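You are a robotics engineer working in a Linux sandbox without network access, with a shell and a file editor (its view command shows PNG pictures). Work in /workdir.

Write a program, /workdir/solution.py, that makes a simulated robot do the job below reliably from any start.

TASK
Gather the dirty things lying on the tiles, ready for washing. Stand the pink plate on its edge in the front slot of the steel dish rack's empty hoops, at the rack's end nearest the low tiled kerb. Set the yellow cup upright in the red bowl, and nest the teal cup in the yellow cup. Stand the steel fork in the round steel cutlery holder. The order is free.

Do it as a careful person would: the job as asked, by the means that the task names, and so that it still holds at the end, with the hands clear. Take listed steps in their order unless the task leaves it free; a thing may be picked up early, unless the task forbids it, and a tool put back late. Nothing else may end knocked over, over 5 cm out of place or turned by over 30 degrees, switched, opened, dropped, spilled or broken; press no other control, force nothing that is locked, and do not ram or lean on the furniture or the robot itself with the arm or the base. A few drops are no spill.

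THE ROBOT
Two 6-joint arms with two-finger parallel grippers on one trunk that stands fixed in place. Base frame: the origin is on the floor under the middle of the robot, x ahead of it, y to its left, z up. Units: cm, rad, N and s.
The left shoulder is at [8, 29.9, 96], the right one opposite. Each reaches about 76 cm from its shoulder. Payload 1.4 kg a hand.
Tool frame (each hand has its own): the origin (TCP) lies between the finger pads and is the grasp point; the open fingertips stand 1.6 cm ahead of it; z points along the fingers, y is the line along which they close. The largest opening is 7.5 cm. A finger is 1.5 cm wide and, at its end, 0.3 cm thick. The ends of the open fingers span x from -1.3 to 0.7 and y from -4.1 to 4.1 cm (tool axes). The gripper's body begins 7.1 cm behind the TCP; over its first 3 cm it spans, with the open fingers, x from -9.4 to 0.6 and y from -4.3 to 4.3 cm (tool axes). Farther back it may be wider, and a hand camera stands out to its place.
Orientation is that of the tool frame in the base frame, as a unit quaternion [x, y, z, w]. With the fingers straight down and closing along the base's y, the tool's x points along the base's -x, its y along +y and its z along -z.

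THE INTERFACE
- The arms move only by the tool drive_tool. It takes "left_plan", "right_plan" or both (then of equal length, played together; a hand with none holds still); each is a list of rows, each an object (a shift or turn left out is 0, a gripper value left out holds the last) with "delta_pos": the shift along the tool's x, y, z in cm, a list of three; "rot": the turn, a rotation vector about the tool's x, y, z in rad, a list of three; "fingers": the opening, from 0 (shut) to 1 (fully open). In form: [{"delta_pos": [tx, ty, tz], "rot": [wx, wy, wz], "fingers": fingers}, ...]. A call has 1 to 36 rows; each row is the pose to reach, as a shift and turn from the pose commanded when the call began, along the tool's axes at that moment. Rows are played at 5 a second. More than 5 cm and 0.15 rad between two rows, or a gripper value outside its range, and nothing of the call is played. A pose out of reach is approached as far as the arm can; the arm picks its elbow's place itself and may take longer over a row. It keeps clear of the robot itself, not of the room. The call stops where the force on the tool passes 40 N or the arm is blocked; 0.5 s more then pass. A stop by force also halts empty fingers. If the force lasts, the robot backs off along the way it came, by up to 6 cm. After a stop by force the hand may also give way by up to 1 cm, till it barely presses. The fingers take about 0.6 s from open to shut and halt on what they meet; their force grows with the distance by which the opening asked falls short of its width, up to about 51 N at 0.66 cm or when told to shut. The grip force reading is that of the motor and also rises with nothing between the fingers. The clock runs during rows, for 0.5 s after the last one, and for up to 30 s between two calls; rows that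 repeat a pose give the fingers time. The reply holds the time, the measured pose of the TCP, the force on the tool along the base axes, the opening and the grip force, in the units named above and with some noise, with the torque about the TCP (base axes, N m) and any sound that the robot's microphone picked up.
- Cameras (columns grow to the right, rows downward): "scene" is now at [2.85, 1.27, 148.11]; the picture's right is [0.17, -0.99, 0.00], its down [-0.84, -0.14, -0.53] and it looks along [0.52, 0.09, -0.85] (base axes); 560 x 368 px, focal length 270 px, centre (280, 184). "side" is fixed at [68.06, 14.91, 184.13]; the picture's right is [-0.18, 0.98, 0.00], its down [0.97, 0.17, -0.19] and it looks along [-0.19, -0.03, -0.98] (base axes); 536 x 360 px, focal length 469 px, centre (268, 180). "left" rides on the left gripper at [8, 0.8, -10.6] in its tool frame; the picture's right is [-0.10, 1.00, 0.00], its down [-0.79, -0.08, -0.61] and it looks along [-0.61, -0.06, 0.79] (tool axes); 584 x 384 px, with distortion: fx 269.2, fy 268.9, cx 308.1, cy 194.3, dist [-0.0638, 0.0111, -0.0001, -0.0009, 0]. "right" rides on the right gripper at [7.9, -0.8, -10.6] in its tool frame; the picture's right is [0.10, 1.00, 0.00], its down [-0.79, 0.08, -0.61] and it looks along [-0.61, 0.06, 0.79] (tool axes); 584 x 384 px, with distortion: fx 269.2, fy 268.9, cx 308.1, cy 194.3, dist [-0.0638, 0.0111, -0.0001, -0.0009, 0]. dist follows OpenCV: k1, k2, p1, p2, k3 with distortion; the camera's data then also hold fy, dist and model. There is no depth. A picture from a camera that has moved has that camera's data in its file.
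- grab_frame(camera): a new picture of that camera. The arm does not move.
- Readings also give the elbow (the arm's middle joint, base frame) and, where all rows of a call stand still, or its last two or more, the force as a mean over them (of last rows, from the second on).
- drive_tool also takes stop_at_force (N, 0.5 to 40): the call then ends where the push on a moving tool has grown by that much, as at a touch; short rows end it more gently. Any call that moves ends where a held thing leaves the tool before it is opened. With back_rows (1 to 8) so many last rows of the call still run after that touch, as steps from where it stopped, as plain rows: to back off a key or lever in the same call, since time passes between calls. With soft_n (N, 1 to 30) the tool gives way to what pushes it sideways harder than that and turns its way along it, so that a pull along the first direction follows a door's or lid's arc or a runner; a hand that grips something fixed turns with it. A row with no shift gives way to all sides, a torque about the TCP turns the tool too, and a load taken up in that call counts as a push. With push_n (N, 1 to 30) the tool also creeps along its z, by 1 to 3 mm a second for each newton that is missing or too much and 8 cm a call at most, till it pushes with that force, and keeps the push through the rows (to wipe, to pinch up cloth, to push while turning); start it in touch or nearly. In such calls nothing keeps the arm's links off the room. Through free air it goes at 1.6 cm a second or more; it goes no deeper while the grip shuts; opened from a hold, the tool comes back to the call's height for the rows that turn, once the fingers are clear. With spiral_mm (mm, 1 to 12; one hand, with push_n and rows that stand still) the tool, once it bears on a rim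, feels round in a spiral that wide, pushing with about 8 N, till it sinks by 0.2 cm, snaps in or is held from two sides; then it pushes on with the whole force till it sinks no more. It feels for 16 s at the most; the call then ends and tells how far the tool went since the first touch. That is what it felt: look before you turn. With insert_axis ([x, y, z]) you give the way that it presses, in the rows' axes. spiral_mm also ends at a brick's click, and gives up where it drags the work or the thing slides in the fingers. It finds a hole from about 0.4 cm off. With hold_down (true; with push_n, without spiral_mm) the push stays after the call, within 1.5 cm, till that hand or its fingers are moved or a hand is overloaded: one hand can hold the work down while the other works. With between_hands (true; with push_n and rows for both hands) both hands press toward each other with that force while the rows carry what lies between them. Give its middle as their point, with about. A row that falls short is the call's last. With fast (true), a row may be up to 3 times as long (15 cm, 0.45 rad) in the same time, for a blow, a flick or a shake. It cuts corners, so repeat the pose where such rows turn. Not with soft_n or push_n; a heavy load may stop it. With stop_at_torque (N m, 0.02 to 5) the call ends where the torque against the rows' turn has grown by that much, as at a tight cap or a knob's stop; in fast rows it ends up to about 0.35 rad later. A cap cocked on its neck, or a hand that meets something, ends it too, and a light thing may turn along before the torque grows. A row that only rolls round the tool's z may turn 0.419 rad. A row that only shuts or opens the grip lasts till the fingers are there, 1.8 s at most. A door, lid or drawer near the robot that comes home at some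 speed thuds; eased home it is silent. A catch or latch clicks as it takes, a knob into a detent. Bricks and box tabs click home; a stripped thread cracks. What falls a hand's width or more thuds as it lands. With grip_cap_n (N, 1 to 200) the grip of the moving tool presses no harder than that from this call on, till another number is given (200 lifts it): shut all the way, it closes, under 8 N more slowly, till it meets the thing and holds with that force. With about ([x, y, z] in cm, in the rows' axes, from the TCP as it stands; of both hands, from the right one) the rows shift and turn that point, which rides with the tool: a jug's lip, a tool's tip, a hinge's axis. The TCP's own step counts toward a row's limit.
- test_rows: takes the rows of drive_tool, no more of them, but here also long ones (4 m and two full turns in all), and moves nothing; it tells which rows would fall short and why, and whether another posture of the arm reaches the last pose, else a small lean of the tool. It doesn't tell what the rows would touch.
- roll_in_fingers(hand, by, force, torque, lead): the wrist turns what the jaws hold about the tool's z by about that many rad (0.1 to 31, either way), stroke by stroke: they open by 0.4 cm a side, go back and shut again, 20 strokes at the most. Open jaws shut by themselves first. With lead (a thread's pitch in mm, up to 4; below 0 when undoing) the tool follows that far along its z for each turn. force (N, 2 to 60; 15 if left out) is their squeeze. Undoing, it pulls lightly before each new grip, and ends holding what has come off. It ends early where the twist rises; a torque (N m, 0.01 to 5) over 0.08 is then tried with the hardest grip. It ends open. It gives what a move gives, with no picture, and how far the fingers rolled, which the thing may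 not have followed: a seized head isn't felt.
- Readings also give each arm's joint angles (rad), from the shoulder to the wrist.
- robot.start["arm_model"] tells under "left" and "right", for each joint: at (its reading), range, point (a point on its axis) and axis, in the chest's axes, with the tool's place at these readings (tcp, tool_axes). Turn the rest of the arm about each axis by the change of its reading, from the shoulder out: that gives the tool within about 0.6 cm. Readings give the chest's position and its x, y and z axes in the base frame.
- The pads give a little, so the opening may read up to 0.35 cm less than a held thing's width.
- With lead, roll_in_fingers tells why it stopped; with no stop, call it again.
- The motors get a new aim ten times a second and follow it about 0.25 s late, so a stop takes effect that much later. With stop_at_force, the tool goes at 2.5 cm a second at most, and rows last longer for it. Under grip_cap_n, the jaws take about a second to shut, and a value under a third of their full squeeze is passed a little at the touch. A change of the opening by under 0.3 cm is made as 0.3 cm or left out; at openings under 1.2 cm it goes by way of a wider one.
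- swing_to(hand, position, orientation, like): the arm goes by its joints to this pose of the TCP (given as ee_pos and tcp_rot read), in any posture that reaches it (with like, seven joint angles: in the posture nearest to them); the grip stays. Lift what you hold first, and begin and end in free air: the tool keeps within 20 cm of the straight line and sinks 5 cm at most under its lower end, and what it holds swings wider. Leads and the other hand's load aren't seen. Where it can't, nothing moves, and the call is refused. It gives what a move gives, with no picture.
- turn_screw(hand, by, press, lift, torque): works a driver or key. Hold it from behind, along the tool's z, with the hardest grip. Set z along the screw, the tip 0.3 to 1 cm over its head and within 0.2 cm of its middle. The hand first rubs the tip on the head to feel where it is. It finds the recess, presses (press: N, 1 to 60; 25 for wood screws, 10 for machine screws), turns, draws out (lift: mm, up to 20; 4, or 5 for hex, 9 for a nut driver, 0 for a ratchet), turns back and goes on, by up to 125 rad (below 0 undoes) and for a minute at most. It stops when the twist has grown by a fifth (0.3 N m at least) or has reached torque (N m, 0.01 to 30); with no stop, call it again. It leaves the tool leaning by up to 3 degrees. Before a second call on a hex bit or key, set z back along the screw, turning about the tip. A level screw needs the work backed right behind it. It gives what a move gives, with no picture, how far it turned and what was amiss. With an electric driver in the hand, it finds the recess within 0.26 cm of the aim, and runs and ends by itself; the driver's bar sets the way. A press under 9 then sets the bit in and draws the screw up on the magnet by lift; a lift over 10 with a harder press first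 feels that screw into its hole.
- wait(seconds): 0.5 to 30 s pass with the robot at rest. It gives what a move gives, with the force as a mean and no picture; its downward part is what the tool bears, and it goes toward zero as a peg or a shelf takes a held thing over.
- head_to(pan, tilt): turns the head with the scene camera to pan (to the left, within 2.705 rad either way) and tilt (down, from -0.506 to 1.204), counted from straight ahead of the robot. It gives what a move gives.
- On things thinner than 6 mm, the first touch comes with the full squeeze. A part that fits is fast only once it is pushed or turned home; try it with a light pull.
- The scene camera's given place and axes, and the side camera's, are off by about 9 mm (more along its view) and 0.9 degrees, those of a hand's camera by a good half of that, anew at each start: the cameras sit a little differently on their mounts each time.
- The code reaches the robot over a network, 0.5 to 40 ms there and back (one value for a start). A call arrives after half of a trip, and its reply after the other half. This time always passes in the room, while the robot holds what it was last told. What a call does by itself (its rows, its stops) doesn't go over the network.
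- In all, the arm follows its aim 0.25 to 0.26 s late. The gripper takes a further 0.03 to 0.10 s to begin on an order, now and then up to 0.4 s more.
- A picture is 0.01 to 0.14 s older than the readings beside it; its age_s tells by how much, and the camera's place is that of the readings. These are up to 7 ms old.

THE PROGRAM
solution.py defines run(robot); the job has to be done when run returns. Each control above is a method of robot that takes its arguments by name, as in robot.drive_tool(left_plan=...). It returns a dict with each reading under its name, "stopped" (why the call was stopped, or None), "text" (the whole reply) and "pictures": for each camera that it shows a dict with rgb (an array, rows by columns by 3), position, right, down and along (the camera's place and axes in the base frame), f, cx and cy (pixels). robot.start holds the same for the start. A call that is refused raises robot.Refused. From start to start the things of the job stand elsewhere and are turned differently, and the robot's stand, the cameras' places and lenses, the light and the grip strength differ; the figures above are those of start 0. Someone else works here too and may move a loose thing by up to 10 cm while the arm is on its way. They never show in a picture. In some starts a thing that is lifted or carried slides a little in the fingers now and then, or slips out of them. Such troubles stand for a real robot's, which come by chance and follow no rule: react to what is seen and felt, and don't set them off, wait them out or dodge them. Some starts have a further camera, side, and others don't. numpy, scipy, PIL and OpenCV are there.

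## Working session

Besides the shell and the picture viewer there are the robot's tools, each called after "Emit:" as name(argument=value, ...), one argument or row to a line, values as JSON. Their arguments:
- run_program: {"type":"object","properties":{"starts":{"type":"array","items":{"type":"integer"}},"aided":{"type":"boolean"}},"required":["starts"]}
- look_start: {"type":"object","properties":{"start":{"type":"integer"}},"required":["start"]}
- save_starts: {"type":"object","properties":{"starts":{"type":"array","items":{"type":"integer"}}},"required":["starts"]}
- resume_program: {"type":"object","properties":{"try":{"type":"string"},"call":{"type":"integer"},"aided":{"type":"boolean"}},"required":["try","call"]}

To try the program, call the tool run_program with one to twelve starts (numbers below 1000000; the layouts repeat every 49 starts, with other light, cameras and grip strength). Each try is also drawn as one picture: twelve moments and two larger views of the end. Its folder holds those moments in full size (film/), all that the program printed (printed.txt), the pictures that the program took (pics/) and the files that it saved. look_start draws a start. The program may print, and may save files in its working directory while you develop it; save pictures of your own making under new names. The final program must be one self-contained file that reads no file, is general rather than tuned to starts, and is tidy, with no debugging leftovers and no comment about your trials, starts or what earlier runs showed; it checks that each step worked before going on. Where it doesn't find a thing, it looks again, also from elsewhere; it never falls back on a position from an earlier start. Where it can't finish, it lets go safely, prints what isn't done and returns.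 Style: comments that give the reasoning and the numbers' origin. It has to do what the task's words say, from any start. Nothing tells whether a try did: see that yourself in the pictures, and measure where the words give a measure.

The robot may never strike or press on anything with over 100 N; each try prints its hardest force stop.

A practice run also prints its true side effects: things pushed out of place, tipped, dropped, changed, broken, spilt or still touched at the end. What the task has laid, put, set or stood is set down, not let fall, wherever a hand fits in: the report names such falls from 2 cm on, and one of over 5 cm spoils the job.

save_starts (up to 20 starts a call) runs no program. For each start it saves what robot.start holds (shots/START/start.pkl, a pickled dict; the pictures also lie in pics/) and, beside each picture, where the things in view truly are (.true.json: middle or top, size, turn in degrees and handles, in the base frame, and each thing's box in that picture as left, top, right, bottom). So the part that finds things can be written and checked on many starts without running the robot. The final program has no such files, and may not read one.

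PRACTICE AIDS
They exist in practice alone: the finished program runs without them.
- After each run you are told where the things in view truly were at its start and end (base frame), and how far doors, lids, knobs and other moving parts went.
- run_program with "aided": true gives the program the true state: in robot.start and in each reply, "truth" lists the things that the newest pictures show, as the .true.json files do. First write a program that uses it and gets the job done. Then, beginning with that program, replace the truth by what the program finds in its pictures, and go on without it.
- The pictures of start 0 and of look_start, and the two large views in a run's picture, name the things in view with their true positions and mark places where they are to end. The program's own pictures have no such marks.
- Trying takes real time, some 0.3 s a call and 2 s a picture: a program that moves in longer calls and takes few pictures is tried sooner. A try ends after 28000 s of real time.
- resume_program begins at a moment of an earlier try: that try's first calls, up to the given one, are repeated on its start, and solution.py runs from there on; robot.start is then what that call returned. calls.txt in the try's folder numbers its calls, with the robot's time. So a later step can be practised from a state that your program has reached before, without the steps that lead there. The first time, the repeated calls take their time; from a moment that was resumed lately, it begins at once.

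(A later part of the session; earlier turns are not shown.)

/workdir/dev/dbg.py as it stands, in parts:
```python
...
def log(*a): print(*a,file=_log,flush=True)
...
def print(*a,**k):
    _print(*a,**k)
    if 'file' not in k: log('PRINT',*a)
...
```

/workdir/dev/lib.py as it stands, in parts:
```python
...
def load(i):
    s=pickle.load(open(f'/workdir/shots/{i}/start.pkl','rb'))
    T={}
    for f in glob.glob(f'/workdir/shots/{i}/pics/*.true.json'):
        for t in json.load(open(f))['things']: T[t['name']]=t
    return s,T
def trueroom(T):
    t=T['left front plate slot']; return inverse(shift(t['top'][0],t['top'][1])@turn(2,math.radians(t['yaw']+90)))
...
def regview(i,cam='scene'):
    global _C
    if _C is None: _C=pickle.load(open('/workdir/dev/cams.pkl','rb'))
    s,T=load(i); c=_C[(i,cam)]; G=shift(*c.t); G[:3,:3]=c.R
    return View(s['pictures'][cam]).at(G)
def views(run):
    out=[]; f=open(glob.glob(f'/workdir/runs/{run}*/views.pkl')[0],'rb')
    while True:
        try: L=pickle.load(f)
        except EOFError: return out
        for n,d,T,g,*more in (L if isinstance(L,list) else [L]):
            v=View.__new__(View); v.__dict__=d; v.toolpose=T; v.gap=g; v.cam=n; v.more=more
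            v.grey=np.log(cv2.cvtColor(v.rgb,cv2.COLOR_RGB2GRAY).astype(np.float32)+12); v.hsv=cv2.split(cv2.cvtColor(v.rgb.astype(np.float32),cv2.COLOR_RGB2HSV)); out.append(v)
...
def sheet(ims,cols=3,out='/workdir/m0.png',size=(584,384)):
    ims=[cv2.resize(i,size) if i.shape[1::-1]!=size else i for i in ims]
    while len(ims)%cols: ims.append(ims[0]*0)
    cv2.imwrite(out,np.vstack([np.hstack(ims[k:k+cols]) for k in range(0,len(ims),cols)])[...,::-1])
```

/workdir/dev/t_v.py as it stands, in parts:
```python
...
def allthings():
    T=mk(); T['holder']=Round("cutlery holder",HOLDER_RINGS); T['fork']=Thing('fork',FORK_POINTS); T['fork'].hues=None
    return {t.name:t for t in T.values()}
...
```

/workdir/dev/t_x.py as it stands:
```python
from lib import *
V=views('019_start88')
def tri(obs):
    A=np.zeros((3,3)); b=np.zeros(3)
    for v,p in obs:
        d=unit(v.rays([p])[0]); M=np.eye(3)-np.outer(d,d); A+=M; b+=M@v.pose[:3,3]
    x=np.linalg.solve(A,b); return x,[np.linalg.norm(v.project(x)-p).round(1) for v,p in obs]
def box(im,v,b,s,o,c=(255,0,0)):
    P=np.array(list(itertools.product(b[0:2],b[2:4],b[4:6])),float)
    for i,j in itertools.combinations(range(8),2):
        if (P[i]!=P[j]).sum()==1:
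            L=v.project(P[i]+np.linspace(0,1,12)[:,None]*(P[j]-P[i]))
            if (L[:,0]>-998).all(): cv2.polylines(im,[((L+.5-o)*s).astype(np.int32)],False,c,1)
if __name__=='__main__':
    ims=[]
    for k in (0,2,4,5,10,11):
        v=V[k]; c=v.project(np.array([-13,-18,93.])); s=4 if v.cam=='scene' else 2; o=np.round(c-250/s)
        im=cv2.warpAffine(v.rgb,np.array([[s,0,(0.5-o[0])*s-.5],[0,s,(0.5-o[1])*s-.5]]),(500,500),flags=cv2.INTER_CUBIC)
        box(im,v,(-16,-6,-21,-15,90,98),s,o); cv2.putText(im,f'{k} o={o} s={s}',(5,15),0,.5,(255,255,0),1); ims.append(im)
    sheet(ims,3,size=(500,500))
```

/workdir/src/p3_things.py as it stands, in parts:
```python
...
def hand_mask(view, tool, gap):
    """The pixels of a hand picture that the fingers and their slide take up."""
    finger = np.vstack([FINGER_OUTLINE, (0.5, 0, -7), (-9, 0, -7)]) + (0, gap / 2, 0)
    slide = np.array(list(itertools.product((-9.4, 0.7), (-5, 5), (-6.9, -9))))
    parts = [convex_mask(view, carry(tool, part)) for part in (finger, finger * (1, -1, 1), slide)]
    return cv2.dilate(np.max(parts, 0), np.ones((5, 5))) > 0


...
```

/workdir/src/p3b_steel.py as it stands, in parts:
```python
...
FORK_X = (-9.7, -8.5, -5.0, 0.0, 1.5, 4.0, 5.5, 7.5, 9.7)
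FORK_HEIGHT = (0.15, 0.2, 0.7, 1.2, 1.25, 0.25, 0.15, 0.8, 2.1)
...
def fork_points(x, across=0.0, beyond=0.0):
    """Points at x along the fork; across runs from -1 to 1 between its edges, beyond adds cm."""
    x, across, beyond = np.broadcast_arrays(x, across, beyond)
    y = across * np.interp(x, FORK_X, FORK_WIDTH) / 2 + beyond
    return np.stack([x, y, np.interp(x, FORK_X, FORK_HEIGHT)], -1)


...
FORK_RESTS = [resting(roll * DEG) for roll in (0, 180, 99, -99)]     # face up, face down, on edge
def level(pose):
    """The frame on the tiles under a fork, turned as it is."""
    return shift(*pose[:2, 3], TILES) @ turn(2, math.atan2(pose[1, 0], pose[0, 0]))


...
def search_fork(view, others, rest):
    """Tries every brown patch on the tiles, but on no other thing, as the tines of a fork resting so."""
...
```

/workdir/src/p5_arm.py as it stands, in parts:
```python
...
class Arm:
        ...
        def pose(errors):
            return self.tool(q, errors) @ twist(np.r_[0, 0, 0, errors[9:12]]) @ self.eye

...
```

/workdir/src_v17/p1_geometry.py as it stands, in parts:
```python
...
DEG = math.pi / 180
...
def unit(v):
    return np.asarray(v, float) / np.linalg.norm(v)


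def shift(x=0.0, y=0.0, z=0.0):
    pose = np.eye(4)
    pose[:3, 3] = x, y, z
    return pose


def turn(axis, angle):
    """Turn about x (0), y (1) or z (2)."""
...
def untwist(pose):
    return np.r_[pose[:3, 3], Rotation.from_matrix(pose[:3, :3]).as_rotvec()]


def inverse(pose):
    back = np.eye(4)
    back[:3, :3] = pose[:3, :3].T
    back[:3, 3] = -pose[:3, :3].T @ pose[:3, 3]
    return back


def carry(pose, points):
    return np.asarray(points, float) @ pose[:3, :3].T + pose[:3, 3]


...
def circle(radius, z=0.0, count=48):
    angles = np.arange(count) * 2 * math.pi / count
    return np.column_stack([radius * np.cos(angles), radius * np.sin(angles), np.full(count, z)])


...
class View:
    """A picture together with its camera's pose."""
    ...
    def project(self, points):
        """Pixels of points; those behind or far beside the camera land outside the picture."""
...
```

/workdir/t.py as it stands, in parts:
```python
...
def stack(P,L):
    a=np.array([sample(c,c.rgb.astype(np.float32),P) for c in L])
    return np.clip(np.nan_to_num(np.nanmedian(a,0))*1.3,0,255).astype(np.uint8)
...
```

```bash
cd /workdir/dev && cat > t_y.py <<'E'
from t_x import *
def ring(im,v,S,s,o):
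    for x,y,z,r in S:
        p=v.project(np.array([x,y,z])); d=carry(inverse(v.pose),(x,y,z))[2]
        if p[0]>-998: cv2.circle(im,tuple(((p+.5-o)*s).astype(int).tolist()),int(r*v.focal[0]/d*s),(255,0,0),1)
tip=np.array([-17.5,-16.7,93]); C=[]
for run in sorted(glob.glob('/workdir/runs/01[3-9]*/views.pkl')):
    if '88' in run: continue
    for v in views(run.split('/')[-2]):
        p=v.project(tip)
        if 30<p[0]<550 and 30<p[1]<360 and v.cam!='scene' and not np.isnan(v.grey[int(p[1])-12:int(p[1])+12,int(p[0])-12:int(p[0])+12]).any() and not any(h[0] for h in v.more[1]): C.append(v)
for i in range(12):
    try: C.append(regview(i,'side'))
    except Exception as e: pass
print(len(C)); D=np.array([unit(v.pose[:3,3]-tip) for v in C]); pick=[len(C)-1]
while len(pick)<8: pick.append(int((D@D[pick].T).max(1).argmin()))
ims=[]; S=[(*p,1.6) for p in np.linspace((-16.4,-17.2,92.8),(-4,-23.8,88),6)]
for k in pick:
    v=C[k]; c=v.project(tip+(3,-1.5,-1)); d=np.linalg.norm(v.pose[:3,3]-tip); s=round(16*d/v.focal[0],1); o=np.round(c-190/s)
    im=cv2.warpAffine(v.rgb,np.array([[s,0,(0.5-o[0])*s-.5],[0,s,(0.5-o[1])*s-.5]]),(380,380),flags=cv2.INTER_CUBIC)
    ring(im,v,S,s,o); cv2.putText(im,f'{v.pose[:3,3].round()}',(5,15),0,.5,(255,255,0),1); ims.append(im)
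sheet(ims,4,size=(380,380))
E
python3 t_y.py; cd ..; n=$(grep -n ">stand_fork" runs/019_start83/log.txt | head -1 | cut -d: -f1); tail -n +$((n-3)) runs/019_start83/log.txt | grep -v "bowl\|cup\|plate\|holder (" | cut -c1-170 | head -95
```

```text
360
     fork ([-52.7, -31.0, 75.0], -77, 0) 
>stand_fork
>move_fork   
>reach_for right fork 
   t=261.8 right 15 rows at [-48.   -33.74  83.79] err [-0.01 -0.19  0.09] 0.6 deg F [ 0.8 -1.8  1.5] gap 7.16 0.1 slack 0.67  
  look 37 right sd 0.13
>refit  fork
     -> [-52.68 -31.89  75.  ] -84
   t=263.9 right 7 rows at [-52.   -38.82  79.15] err [-0.11  0.52 -0.15] 0.9 deg F [1.6 2.6 0.7] gap 7.16 0.1 slack 0.67  
   t=264.6 right 1 rows at [-51.92 -39.5   79.32] err [-0.02 -0.16  0.02] 0.4 deg F [2.1 2.2 1.1] gap 7.16 0.0 slack 0.69  
   t=266.1 right 5 rows at [-51.86 -39.78  77.21] err [ 0.04 -0.44  1.12] 0.8 deg F [-1.1  2.1 13.3] gap 7.12 0.0 slack 0.67  
   t=267.0 right 2 rows at [-51.83 -39.81  77.12] err [ 0.07 -0.47  1.02] 0.9 deg F [-4.7  7.5 26.2] gap 7.11 0.0 slack 0.66  
   t=272.7 fingers 0 -> 0.0 10.6 [-51.66 -39.96  77.14] F [-4.7  3.6 24.7]  
!move_fork: the fingers missed the fork
!stand_fork: the fingers missed the fork
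PRINT fork: the fingers missed the fork
>recover
>let_go right 
   t=273.8 fingers 2.5 -> 2.45 0.0 [-52.21 -39.44  77.2 ] F [-5.2  4.2 25.7]  
>back_out right
   t=275.3 right 5 rows at [-52.11 -38.68  80.66] err [ 0.03  0.83 -2.54] 0.7 deg F [-1.1  0.  -3.1] gap 2.5 0.0 slack 0.69  
   t=276.4 right 3 rows at [-52.09 -39.69  83.22] err [ 0.06 -0.18  0.02] 0.4 deg F [ 0.9 -0.9 -2.9] gap 2.5 0.1 slack 0.71  
>survey
   t=280.2 right 16 rows at [-48.46 -28.78 101.82] err [-0.28 -0.04 -0.15] 0.2 deg F [ 0.  -0.3 -3.5] gap 2.5 0.1 slack 0.09  
      TRUE fork [-51.27 -29.42  76.1 ] tilt 0 yaw -74 [75.0, 77.2] 
  overview 38
>look_at  
   t=283.4 right 12 rows at [-31.29 -37.96  94.44] err [-0.2   0.2   0.76] 0.6 deg F [-2.8  5.1 -1.7] gap 2.5 0.1 slack 0.26  
  look 39 right sd 0.08
>look_at  
   t=286.5 right 11 rows at [-54.44 -26.52  98.14] err [ 0.63 -0.39 -0.06] 0.7 deg F [-1.7 -2.5  3.5] gap 2.5 0.0 slack 0.20  
  look 40 right sd 0.08
>look_at  
   t=291.4 right 18 rows at [-52.03 -32.78  93.79] err [-0.42  0.26 -0.02] 0.9 deg F [-0.5  2.9 -0.5] gap 2.5 0.0 slack 0.22  
  look 41 right sd 0.09
>look_at  
   t=294.3 right 8 rows at [-54.57 -17.46  98.16] err [ 0.5  -0.32  0.12] 0.6 deg F [-0.1 -1.8  2.6] gap 2.5 0.0 slack 0.17  
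  look 42 right sd 0.08
>look_at  
   t=302.9 right 32 rows at [-46.24   5.93  93.75] err [ 0.   -0.17  0.07] 0.3 deg F [-4.9 -1.7 -1. ] gap 2.5 0.1 slack 0.39  
  look 43 right sd 0.09
>look_at  
   t=311.7 right 32 rows at [-28.94   7.48  93.63] err [ 0.07  0.1  -0.06] 0.3 deg F [-3.7  1.4 -1.3] gap 2.5 0.0 slack 0.15  
  look 44 right sd 0.08
>look_at  
   t=315.9 right 13 rows at [-30.5  -27.62  93.23] err [-0.14 -0.18 -0.45] 1.5 deg F [ 3.7 -5.3  1.3] gap 2.5 0.1 slack 0.32  
  look 45 right sd 0.07
   t=319.6 right 9 rows at [-48.27 -28.87 101.99] err [-0.1  -0.11  0.04] 1.1 deg F [ 1.8 -4.6  3.1] gap 2.5 0.0 slack 0.10  
     fork ([-51.8, -29.2, 76.2], -74, 99) 
<survey cpu 7s
>stand_fork
>move_fork   
>reach_for right fork 
   t=324.6 right 15 rows at [-49.31 -34.26  83.91] err [-0.39 -0.04  0.26] 0.8 deg F [-0.2 -3.6  1.5] gap 3.5 0.0 slack 0.74  
  look 46 right sd 0.12
>refit  fork
     -> [-51.8  -28.87  76.16] -75
   t=326.2 right 5 rows at [-50.84 -36.46  79.24] err [ 0.01  0.19 -0.  ] 0.5 deg F [0.4 1.5 2.9] gap 3.5 0.1 slack 0.67  
   t=327.7 right 5 rows at [-50.63 -36.45  77.56] err [0.22 0.2  1.51] 2.5 deg F [-3.1  3.1 16.6] gap 3.5 1.0 slack 0.65  
   t=328.6 right 2 rows at [-50.67 -36.39  77.43] err [0.19 0.25 1.38] 3.1 deg F [-8.6  2.1 31.4] gap 3.5 1.1 slack 0.65  
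   t=331.2 fingers 0 -> 0.07 3.5 [-50.25 -35.71  77.39] F [-5.5  3.  25.3]  
!move_fork: the fingers missed the fork
!stand_fork: the fingers missed the fork
PRINT fork: the fingers missed the fork
>recover
>let_go right 
   t=332.3 fingers 2.57 -> 2.57 0.0 [-49.4  -36.22  77.43] F [-4.7  0.2 23.4]  
>back_out right
   t=333.8 right 5 rows at [-51.79 -37.69  79.73] err [-0.95  0.12 -3.3 ] 8.0 deg F [-0.1 -3.2 -3.1] gap 2.57 0.0 slack 0.64  
   t=334.9 right 3 rows at [-50.98 -37.86  83.16] err [-0.15 -0.05  0.13] 1.0 deg F [-0.9 -2.8 -2.6] gap 2.57 0.0 slack 0.59  
>survey
   t=338.6 right 16 rows at [-48.28 -28.67 101.72] err [-0.11  0.08 -0.23] 0.4 deg F [-0.7 -0.4 -1.9] gap 2.57 0.1 slack 0.10  
      TRUE fork [-50.81 -29.94  76.1 ] tilt 0 yaw -89 [75.0, 77.2] 
  overview 47
>look_at  
   t=341.9 right 12 rows at [-30.89 -37.94  94.31] err [-0.02  0.03  0.63] 0.6 deg F [-4.6  8.4 -3.1] gap 2.57 0.0 slack 0.26  
  look 48 right sd 0.07
>look_at  
   t=345.2 right 11 rows at [-54.91 -26.29  98.47] err [ 0.16 -0.16  0.27] 1.2 deg F [-2.2 -3.1  3.6] gap 2.57 0.1 slack 0.17  
  look 49 right sd 0.08
>look_at  
   t=349.8 right 16 rows at [-48.51 -28.85 101.52] err [-0.33 -0.09 -0.43] 0.5 deg F [-1.7  3.4 -4. ] gap 2.57 0.1 slack 0.10  
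   t=359.8 left 44 rows at [-60.88  -4.63  98.48] err [-0.29  0.12 -0.2 ] 0.2 deg F [-1.7  8.3 -2.4] gap 7.5 0.0 slack 0.39  
  look 50 left sd 0.17
   t=364.5 left 20 rows at [-55.38  -3.56  93.56] err [ 0.31 -0.37  0.28] 1.0 deg F [ 0.  -0.3  0.5] gap 7.5 0.0 slack 0.14  
  look 51 left sd 0.18
>look_at  
   t=371.1 left 28 rows at [-93.86  40.6  102.32] err [0.42 0.41 0.09] 0.9 deg F [ 4.2 -1.   3.4] gap 7.5 0.1 slack 0.08  
   t=374.6 right 15 rows at [-55.03 -26.15  98.26] err [ 0.05 -0.02  0.06] 1.0 deg F [ 1.1 -1.   2.3] gap 2.57 0.0 slack 0.17  
  look 52 right sd 0.07
>look_at  
   t=378.8 right 16 rows at [-47.72   5.27  93.75] err [-0.07 -0.17  0.07] 0.4 deg F [-5.1 -1.5 -1.7] gap 2.57 0.1 slack 0.38  
  look 53 right sd 0.08
>look_at  
   t=385.8 right 26 rows at [-29.04   7.32  93.62] err [-0.03 -0.06 -0.07] 0.3 deg F [-5.2  0.4 -0.5] gap 2.57 0.1 slack 0.16  
```

View /workdir/m0.png

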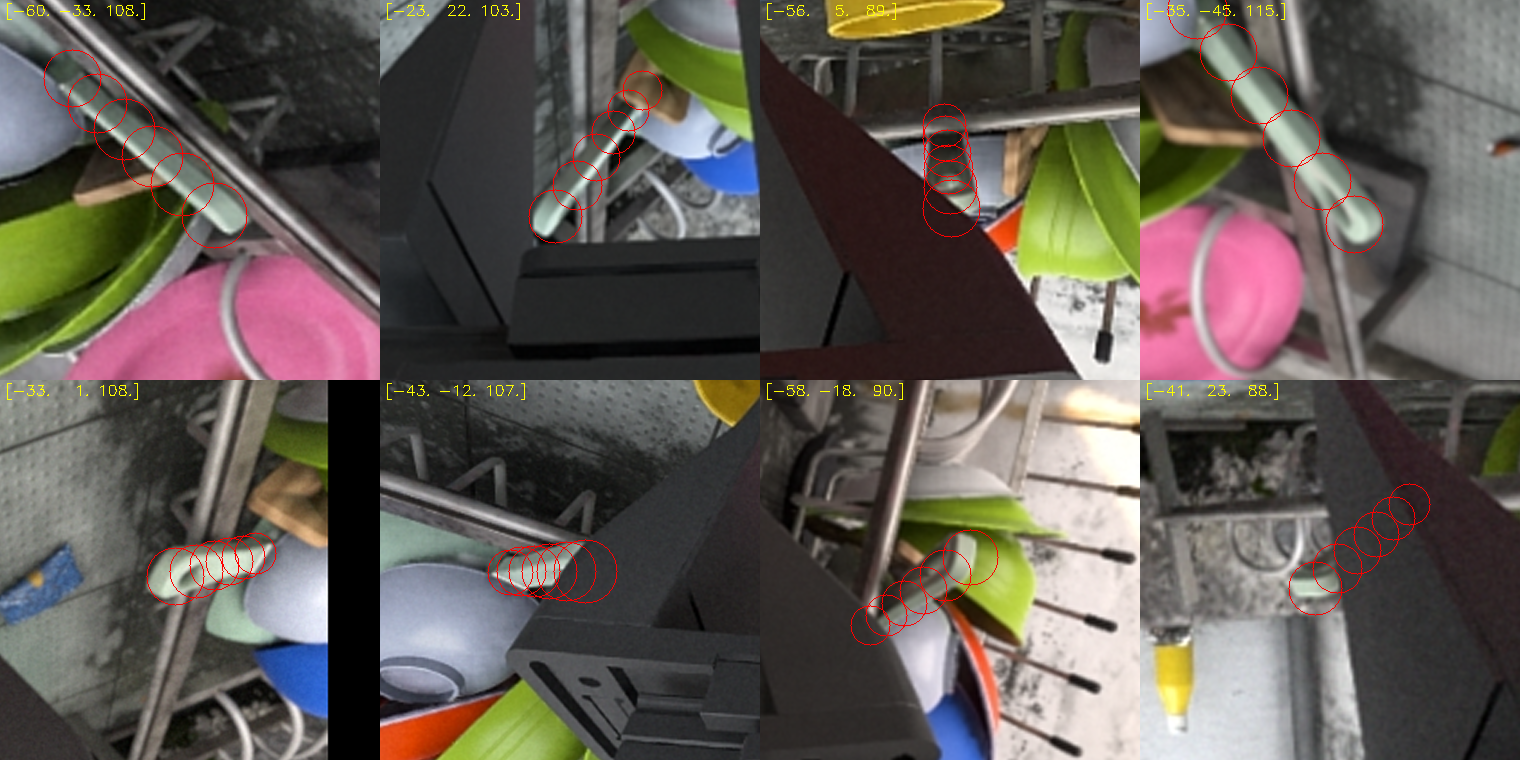

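```bash
cd /workdir/dev && grep "TRUE fork\|     fork\|TRUE steel" ../runs/019_start83/log.txt | cut -c1-150; cat t_v.py; python3 t_v.py 019_start83 37 40 41 46 49 52
```

```text
      TRUE fork [-51.16 -31.2   76.1 ] tilt 0 yaw -79 [75.0, 77.2] 
      TRUE steel spoon holder [-28.13 -37.19  80.8 ] tilt 0 yaw 182 [75.0, 86.5] 
     fork ([-53.1, -30.9, 75.0], -77, 0) 
     fork ([-53.0, -30.8, 75.0], -78, 0) 
     fork ([-52.6, -31.0, 75.0], -83, 0) 
     fork ([-52.7, -31.0, 75.0], -77, 0) 
      TRUE fork [-51.27 -29.42  76.1 ] tilt 0 yaw -74 [75.0, 77.2] 
     fork ([-51.8, -29.2, 76.2], -74, 99) 
      TRUE fork [-50.81 -29.94  76.1 ] tilt 0 yaw -89 [75.0, 77.2] 
     fork ([-52.3, -29.4, 75.0], -91, 0) 
     fork ([-51.7, -28.6, 75.0], -94, 0) 
     fork ([-52.3, -29.4, 75.0], -90, 0) 
     fork ([-51.7, -29.0, 75.0], -94, 0) 
     fork ([-51.7, -28.7, 75.0], -94, 0) 
     fork ([-51.7, -28.7, 75.0], -94, 0) 
     fork ([-51.7, -28.6, 75.0], -94, 0) 
from lib import *
def allthings():
    T=mk(); T['holder']=Round("cutlery holder",HOLDER_RINGS); T['fork']=Thing('fork',FORK_POINTS); T['fork'].hues=None
    return {t.name:t for t in T.values()}
def show(run,ks,cols=3,marks=True):
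    V=views(run); TH=allthings(); ims=[]
    for k in ks:
        v=V[k]; im=v.rgb.copy()
        if marks:
            P=dict(v.more[0])
            for n,h,T in v.more[1]:
                if n: P[n]=T@h
            for n,p in P.items():
                if p is not None:
                    cs,_=cv2.findContours(convex_mask(v,carry(p,TH[n].points)),cv2.RETR_LIST,cv2.CHAIN_APPROX_NONE); cv2.drawContours(im,cs,-1,(0,255,0),1)
        cv2.putText(im,f'{k} {v.cam}',(5,15),0,.5,(255,255,0),1); ims.append(im)
    sheet(ims,cols)
if __name__=='__main__': show(sys.argv[1],[int(a) for a in sys.argv[2:]],3 if len(sys.argv)>6 else 2)
```

View /workdir/m0.png

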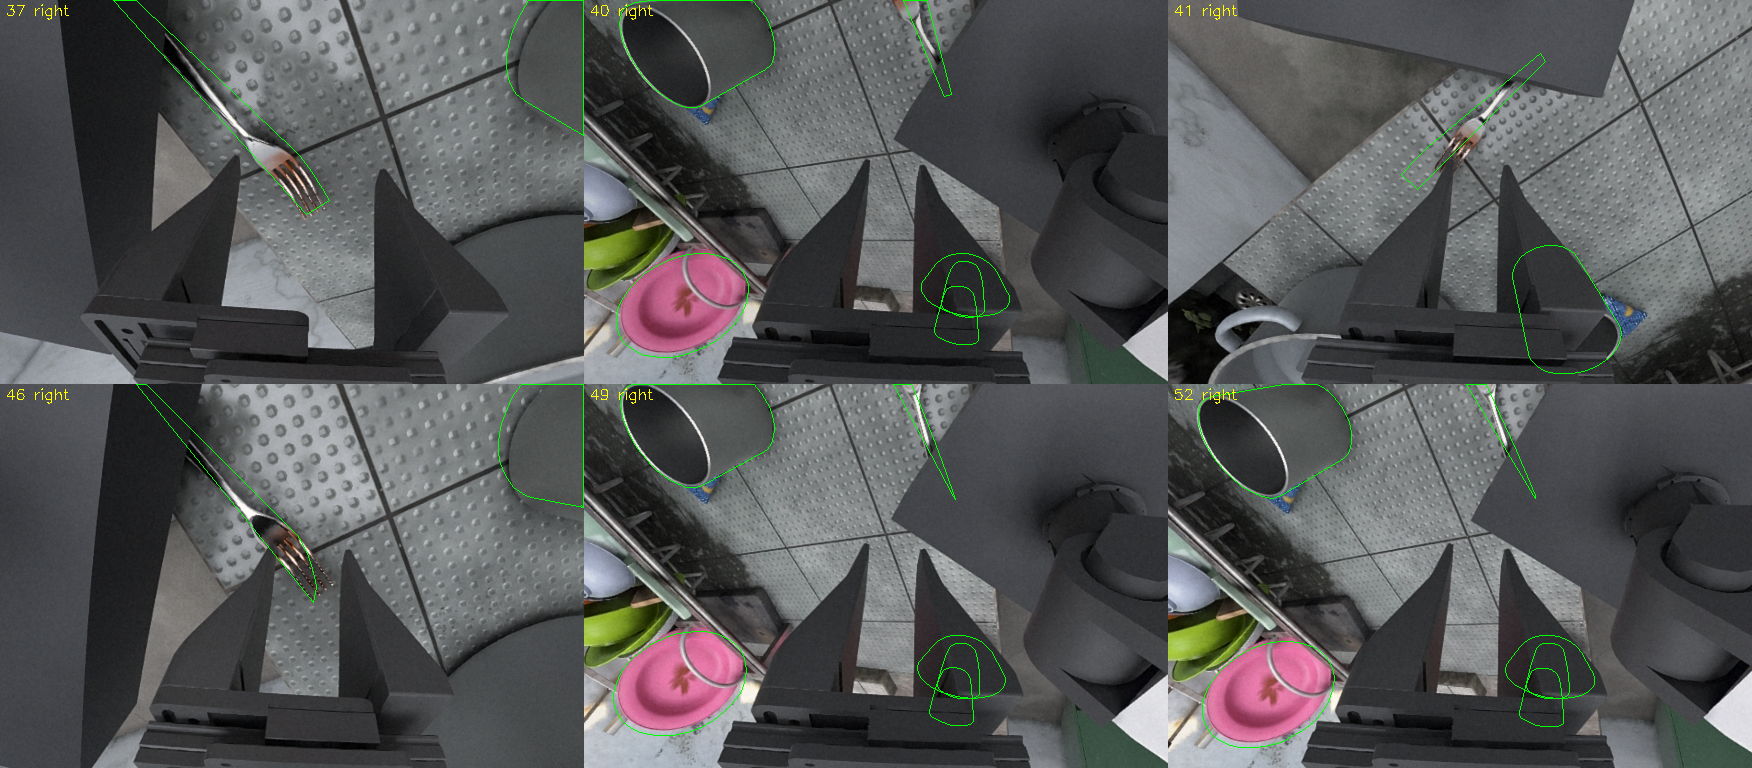

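```bash
cd /workdir/dev && ls; cat > t_fk.py <<'E'
"""collect the hover views of the fork from all logged runs, with truth"""
from lib import *
import re
out=[]
for lg in sorted(glob.glob('/workdir/runs/01[2-9]*/log.txt')+glob.glob('/workdir/runs/0[2-9]*/log.txt')):
    run=lg.split('/')[-2]; n=int(run.split('start')[1])%49
    if n>=40 or not os.path.exists(lg[:-7]+'views.pkl'): continue
    L=open(lg).read().split('\n'); s,T=load(n); B=trueroom(T); t=T['fork']; P0=B@shift(t['centre'][0],t['centre'][1],75)@turn(2,t['yaw']*DEG)
    first=None; cur=None; V=None; k=None
    for i,l in enumerate(L):
        m=re.match(r' +TRUE fork \[(.*?)\] tilt (\S+) yaw (\S+) \[(.*?),',l)
        if m:
            c=np.array(m[1].split(),float); P=shift(c[0],c[1],75)@turn(2,float(m[3])*DEG)
            if first is None: first=P0@inverse(P)
            cur=(first@P,float(m[2]),float(m[4]))
        m=re.match(r'  (look|overview) (\d+)',l)
        if m and cur and cur[2]<76 and cur[1] is not None:
            hover=L[i+1].startswith('>refit  fork'); V=V or views(run); v=V[int(m[2])]
            if hover or any(x.startswith('>stand_fork') for x in L[:i]):
                if not any(h[0] for h in v.more[1]) and not(abs(cur[1]-90)<35 and math.dist(cur[0][:2,3],v.more[0]['cutlery holder'][:2,3])<6):
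                    d=dict(v.__dict__); d.pop('grey'); d.pop('hsv'); out.append((run,int(m[2]),hover,cur,d))
pickle.dump(out,open('fk.pkl','wb')); print(len(out),sum(o[2] for o in out)); import collections; print(collections.Counter((o[2],round(o[3][1]/20)*20) for o in out))
E
python3 t_fk.py
```

```text
__pycache__
base.py
build.sh
c_cups.py
data.py
dbg.py
e_cup.py
e_drop.py
e_fork.py
e_fork2.py
e_plate1.py
e_plate2.py
e_push.py
e_top.py
ed.py
fake.py
flex.pkl
fres.pkl
fset.py
herr.pkl
hset.py
lib.py
mont.py
mv.py
reg.py
t2.py
t3.py
t4.py
t_34.py
t_a.py
t_b.py
t_c.py
t_cal.py
t_crop.py
t_crop2.py
t_crop3.py
t_cupv.py
t_f18.py
t_fh.py
t_fit.py
t_fit2.py
t_flex.py
t_flex2.py
t_fork.py
t_fork2.py
t_fs.py
t_fs2.py
t_fs3.py
t_geom.py
t_grips.py
t_h2.py
t_h3.py
t_hold.py
t_land.py
t_move.py
t_moved.py
t_nest.py
t_park.py
t_pl.py
t_pl2.py
t_plan.py
t_room.py
t_shape.py
t_shape2.py
t_shelf.py
t_sp.py
t_steel.py
t_steel2.py
t_v.py
t_v2.py
t_v3.py
t_x.py
t_y.py
288 71
Counter({(False, 0): 143, (True, 0): 66, (False, 120): 61, (False, 100): 11, (True, 100): 4, (False, 180): 2, (True, 180): 1})
```

```bash
cd /workdir/dev && cat > t_fk2.py <<'E'
from t_v import *
def fkviews():
    for run,k,hover,cur,d in pickle.load(open('fk.pkl','rb')):
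        if min(abs(cur[1]-a) for a in (0,99,180))>9: continue
        v=View.__new__(View); v.__dict__=d
        v.grey=np.log(cv2.cvtColor(v.rgb,cv2.COLOR_RGB2GRAY).astype(np.float32)+12); v.hsv=cv2.split(cv2.cvtColor(v.rgb.astype(np.float32),cv2.COLOR_RGB2HSV))
        if v.cam!='scene': v.grey[hand_mask(v,v.toolpose,v.gap)]=np.nan
        TH=allthings()
        for n,t in TH.items(): t.pose=v.more[0][n]
        v.others=[t for n,t in TH.items() if n!='fork']; v.run,v.k,v.hover,v.true,v.tilt=run,k,hover,cur[0],cur[1]
        yield v
def one(v):
    F=[search_fork(v,v.others,r) for r in FORK_RESTS]; i=0 if v.tilt<20 else 1 if v.tilt>150 else 2+int(F[3][1]>F[2][1])
    e=untwist(inverse(v.true)@level(F[i][0]))[[0,1,5]]*(1,1,1/DEG) if F[i][0] is not None else None
    return f'{v.run} {v.k} tilt {v.tilt:.0f} {np.array([f[1] for f in F])} err {e}',e,v.tilt
if __name__=='__main__':
    from multiprocessing import Pool
    with Pool(2) as p: R=p.map(one,[v for v in fkviews() if v.hover])
    for r in R: print(r[0])
    E=np.array([r[1] for r in R if r[1] is not None and r[2]<20]); print(np.median(E,0),1.48*np.median(abs(E-np.median(E,0)),0))
E
OMP_NUM_THREADS=1 python3 t_fk2.py
```

```text
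012_start36 22 tilt 0 [0.62 0.58 0.15 0.2 ] err [ 0.11 -0.22  0.5 ]
012_start36 27 tilt 0 [0.41 0.37 0.28 0.18] err [-0.5   0.09 -3.72]
012_start7 26 tilt 0 [0.69 0.63 0.17 0.24] err [-0.58 -0.09  0.22]
012_start7 31 tilt 0 [0.62 0.56 0.33 0.2 ] err [-0.38 -0.03 -0.07]
014_start16 17 tilt 0 [0.47 0.5  0.32 0.25] err [-0.01  0.05 -0.28]
014_start63 17 tilt 0 [0.65 0.51 0.23 0.19] err [ 0.25 -0.03  0.78]
014_start63 19 tilt 0 [0.51 0.49 0.39 0.33] err [-0.13  0.12  1.65]
014_start66 18 tilt 0 [0.19 0.2  0.09 0.23] err [ 1.03  0.5  -0.22]
014_start66 20 tilt 0 [0.55 0.49 0.27 0.5 ] err [ 0.16 -0.23  3.  ]
014_start66 22 tilt 0 [0.55 0.54 0.3  0.29] err [ 0.25  0.31 -0.36]
014_start69 24 tilt 0 [0.56 0.55 0.33 0.34] err [ 0.18 -0.06  1.22]
014_start71 21 tilt 0 [0.17 0.13 0.19 0.1 ] err [ 1.15 -0.74  5.72]
014_start71 23 tilt 0 [0.21 0.17 0.19 0.09] err [ 1.27 -0.67  3.  ]
014_start71 25 tilt 0 [0.51 0.48 0.43 0.23] err [ 1.48 -0.21  1.5 ]
014_start71 27 tilt 0 [0.61 0.59 0.39 0.44] err [-0.3  -0.3   0.78]
014_start80 17 tilt 0 [0.12 0.14 0.17 0.11] err [ 1.13 -0.45  8.72]
014_start80 19 tilt 0 [0.15 0.13 0.12 0.09] err [ 1.3   0.13 -1.78]
014_start9 18 tilt 0 [0.6  0.52 0.23 0.24] err [0.41 0.04 1.5 ]
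014_start9 20 tilt 0 [0.58 0.57 0.22 0.24] err [-0.06 -0.13 -0.78]
015_start14 9 tilt 0 [0.52 0.55 0.32 0.32] err [ 0.27 -0.31  1.5 ]
015_start14 10 tilt 0 [0.51 0.54 0.33 0.32] err [ 0.27  0.03 -0.  ]
015_start14 13 tilt 0 [0.47 0.5  0.28 0.3 ] err [-0.45  0.02  1.72]
015_start14 16 tilt 0 [0.49 0.52 0.28 0.33] err [0.01 0.02 0.72]
015_start14 19 tilt 0 [0.19 0.24 0.09 0.15] err [ 0.37 -0.02 -2.35]
015_start14 21 tilt 0 [0.53 0.56 0.3  0.33] err [ 0.21  0.06 -2.22]
015_start14 24 tilt 0 [0.48 0.49 0.3  0.34] err [ 0.39 -0.07 -0.  ]
015_start14 27 tilt 0 [0.49 0.53 0.31 0.31] err [ 0.4  -0.07 -0.72]
015_start14 30 tilt 0 [0.16 0.18 0.08 0.11] err [ 0.37 -0.08 -0.92]
015_start14 32 tilt 0 [0.19 0.21 0.09 0.11] err [ 0.39 -0.11 -1.72]
015_start14 34 tilt 0 [0.52 0.55 0.35 0.35] err [ 0.01 -0.05 -1.36]
015_start14 36 tilt 0 [0.16 0.16 0.08 0.11] err [ 0.33 -0.11 -0.5 ]
015_start20 23 tilt 0 [0.55 0.53 0.31 0.39] err [-0.13  0.02  1.93]
015_start20 25 tilt 0 [0.57 0.53 0.34 0.39] err [-0.28 -0.13  1.93]
015_start9 18 tilt 0 [0.6  0.51 0.26 0.22] err [0.77 0.02 0.07]
015_start9 21 tilt 0 [0.57 0.57 0.25 0.28] err [-0.18 -0.21 -1.5 ]
017_start14 18 tilt 0 [0.44 0.43 0.09 0.13] err [-0.01 -0.01  0.72]
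017_start14 20 tilt 0 [0.66 0.65 0.31 0.29] err [-0.62 -0.03  0.72]
017_start14 23 tilt 0 [0.79 0.72 0.29 0.32] err [-0.54 -0.11 -1.65]
017_start20 25 tilt 0 [0.57 0.54 0.32 0.46] err [-0.14 -0.07  1.28]
017_start34 27 tilt 0 [0.33 0.34 0.28 0.24] err [ 0.31 -0.01 -1.22]
017_start34 31 tilt 99 [0.1  0.13 0.08 0.33] err [ 1.2  -1.09 -0.72]
017_start34 35 tilt 99 [0.11 0.13 0.08 0.38] err [ 0.9  -1.06 -1.5 ]
017_start34 39 tilt 99 [0.14 0.15 0.14 0.39] err [ 0.89 -0.81 -3.78]
017_start34 42 tilt 99 [0.08 0.08 0.05 0.52] err [ 0.25 -1.06  0.78]
017_start36 24 tilt 0 [0.49 0.44 0.38 0.21] err [ 0.28  0.02 -0.22]
017_start36 26 tilt 0 [0.51 0.49 0.29 0.31] err [0.27 0.1  1.  ]
017_start39 22 tilt 0 [0.45 0.46 0.28 0.32] err [0.9  0.13 1.65]
017_start39 25 tilt 0 [0.67 0.66 0.32 0.17] err [ 0.76  0.04 -1.28]
017_start39 27 tilt 0 [0.68 0.7  0.29 0.29] err [0.09 0.05 1.28]
017_start39 30 tilt 0 [0.7  0.69 0.31 0.24] err [-0.24 -0.01  1.22]
017_start39 33 tilt 0 [0.55 0.54 0.43 0.34] err [ 0.1  -0.43  0.5 ]
017_start7 20 tilt 0 [0.57 0.54 0.17 0.16] err [-0.45 -0.11  0.22]
017_start7 23 tilt 175 [0.83 0.88 0.23 0.28] err [-0.12 -0.06  0.  ]
019_start115 18 tilt 0 [0.51 0.39 0.22 0.48] err [0.87 0.47 0.5 ]
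019_start115 20 tilt 0 [0.17 0.22 0.19 0.1 ] err [-0.53  0.16 -0.78]
019_start115 23 tilt 0 [0. 0. 0. 0.] err None
019_start115 26 tilt 0 [0. 0. 0. 0.] err None
019_start115 29 tilt 0 [0.43 0.4  0.39 0.21] err [ 0.53 -0.18 -2.07]
019_start115 31 tilt 0 [0.72 0.7  0.25 0.27] err [0.54 0.47 0.78]
019_start129 18 tilt 0 [0.57 0.56 0.28 0.25] err [-0.42  0.13 -1.  ]
019_start61 25 tilt 0 [0.59 0.41 0.42 0.25] err [ 1.43 -0.08 -2.22]
019_start61 28 tilt 0 [0.57 0.44 0.45 0.34] err [-0.05 -0.26 -0.78]
019_start61 30 tilt 0 [0.64 0.62 0.37 0.32] err [ 0.59  0.23 -1.72]
019_start61 33 tilt 0 [0.64 0.5  0.29 0.32] err [ 0.19 -0.15  1.72]
019_start61 35 tilt 0 [0.76 0.75 0.27 0.2 ] err [0.48 0.03 0.22]
019_start8 22 tilt 0 [0.66 0.64 0.34 0.19] err [ 0.37  0.08 -1.22]
019_start83 37 tilt 0 [0.53 0.29 0.56 0.18] err [ 1.92  0.01 -5.  ]
019_start83 46 tilt 0 [0.39 0.33 0.42 0.16] err [ 2.   -0.11 -3.15]
019_start88 26 tilt 0 [0.12 0.15 0.14 0.11] err [0.82 0.01 1.  ]
019_start88 29 tilt 0 [0.7  0.65 0.25 0.18] err [ 0.49  0.05 -0.57]
019_start88 31 tilt 0 [0.61 0.61 0.33 0.34] err [-0.39 -0.04  1.  ]
[ 0.26 -0.03  0.14] [0.48 0.12 1.64]
```

```bash
cd /workdir/dev && cat > t_fk3.py <<'E'
from t_fk2 import *
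W={(v.run,v.k):v for v in fkviews()}
def edge(im,v,P,c,s=1,o=0):
    X=np.linspace(-9.7,9.7,40); L=v.project(carry(P,np.vstack([fork_points(X,1),fork_points(X[::-1],-1)]))); cv2.polylines(im,[((L+.5-o)*s*8).astype(np.int32)],True,c,1,cv2.LINE_AA,3)
if __name__=='__main__':
  ims=[]
  for key in [('019_start115',20),('019_start115',23),('019_start88',26),('014_start80',17),('015_start14',30),('019_start83',37)]:
    v=W[key]; im=v.rgb.copy(); P,s=search_fork(v,v.others,FORK_RESTS[0]); edge(im,v,v.true,(0,255,0))
    if P is not None: edge(im,v,P,(255,0,0))
    cv2.putText(im,f'{key} {s:.2f}',(5,15),0,.5,(255,255,0),1); ims.append(im)
  sheet(ims,3)
E
python3 t_fk3.py
```

```text
(no output)
```

View /workdir/m0.png

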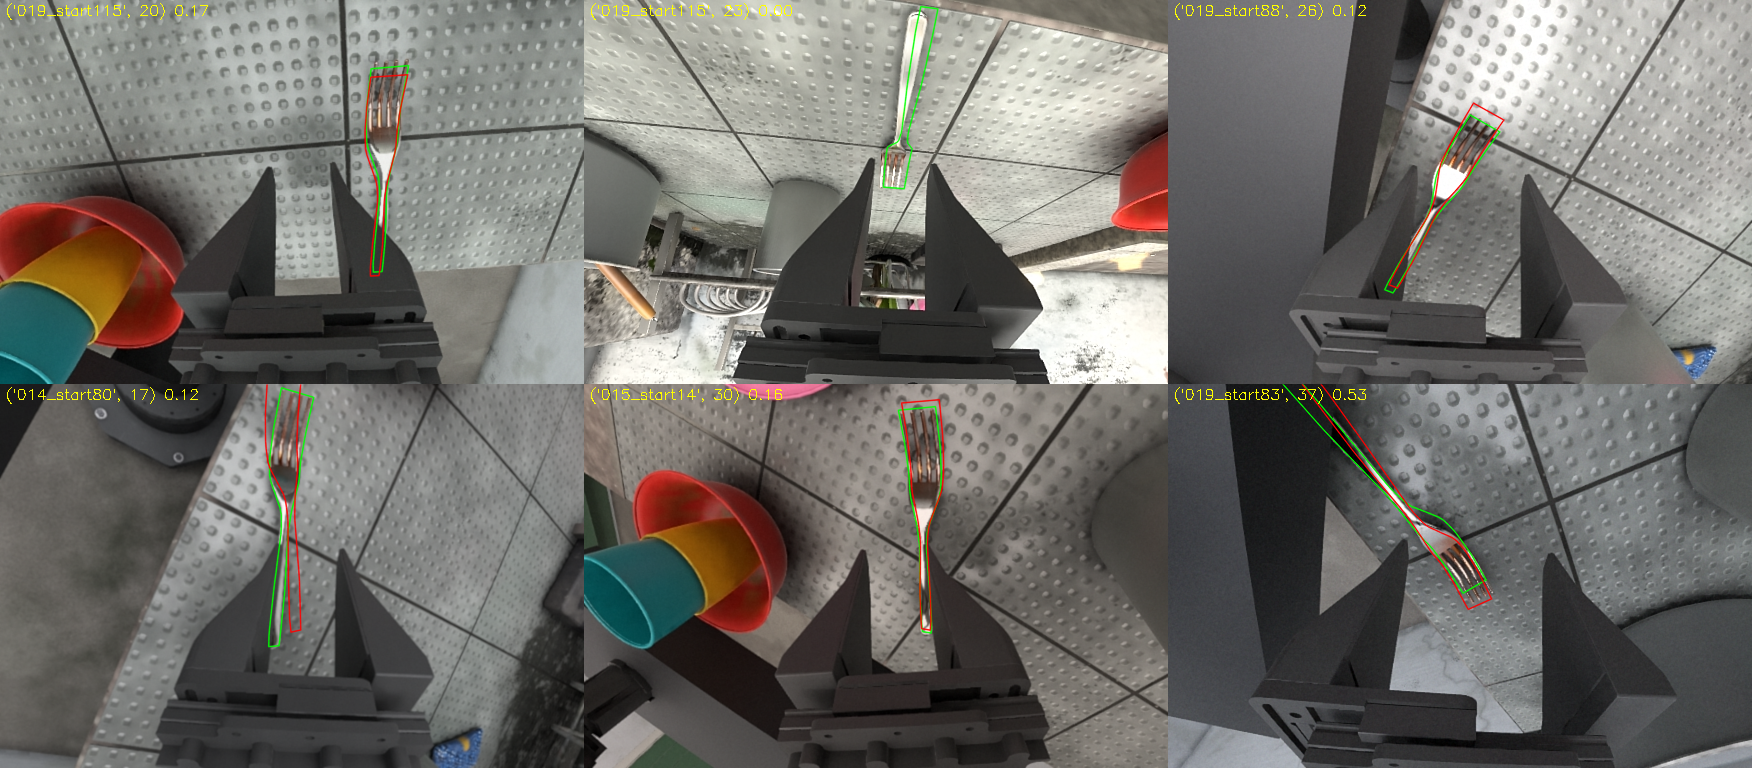

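```bash
cd /workdir/dev && cat > t_fk4.py <<'E'
from t_fk3 import *
def rect(v,P):
    X,Y=np.meshgrid(np.arange(-11,11,.03),np.arange(-1.8,1.8,.03)); pts=np.stack([X,Y,np.interp(X,FORK_X,FORK_HEIGHT)],-1)
    p=v.project(carry(P,pts)).astype(np.float32); return cv2.remap(v.rgb,p,None,cv2.INTER_CUBIC)
if __name__=='__main__':
  ims=[]
  for key in [('012_start7',26),('014_start63',17),('014_start9',18),('017_start14',23),('017_start39',27),('019_start115',31),('019_start61',35),('019_start88',29),('015_start14',30),('019_start8',22),('019_start129',18),('017_start7',20)]:
    v=W[key]; P,s=search_fork(v,v.others,FORK_RESTS[0]); im=rect(v,P)
    for x in range(-10,11): cv2.line(im,(int((x+11)/.03),0),(int((x+11)/.03),5+6*(x%5==0)),(255,0,0))
    ims.append(im)
  sheet(ims,2,size=ims[0].shape[1::-1])
E
python3 t_fk4.py
```

```text
(no output)
```

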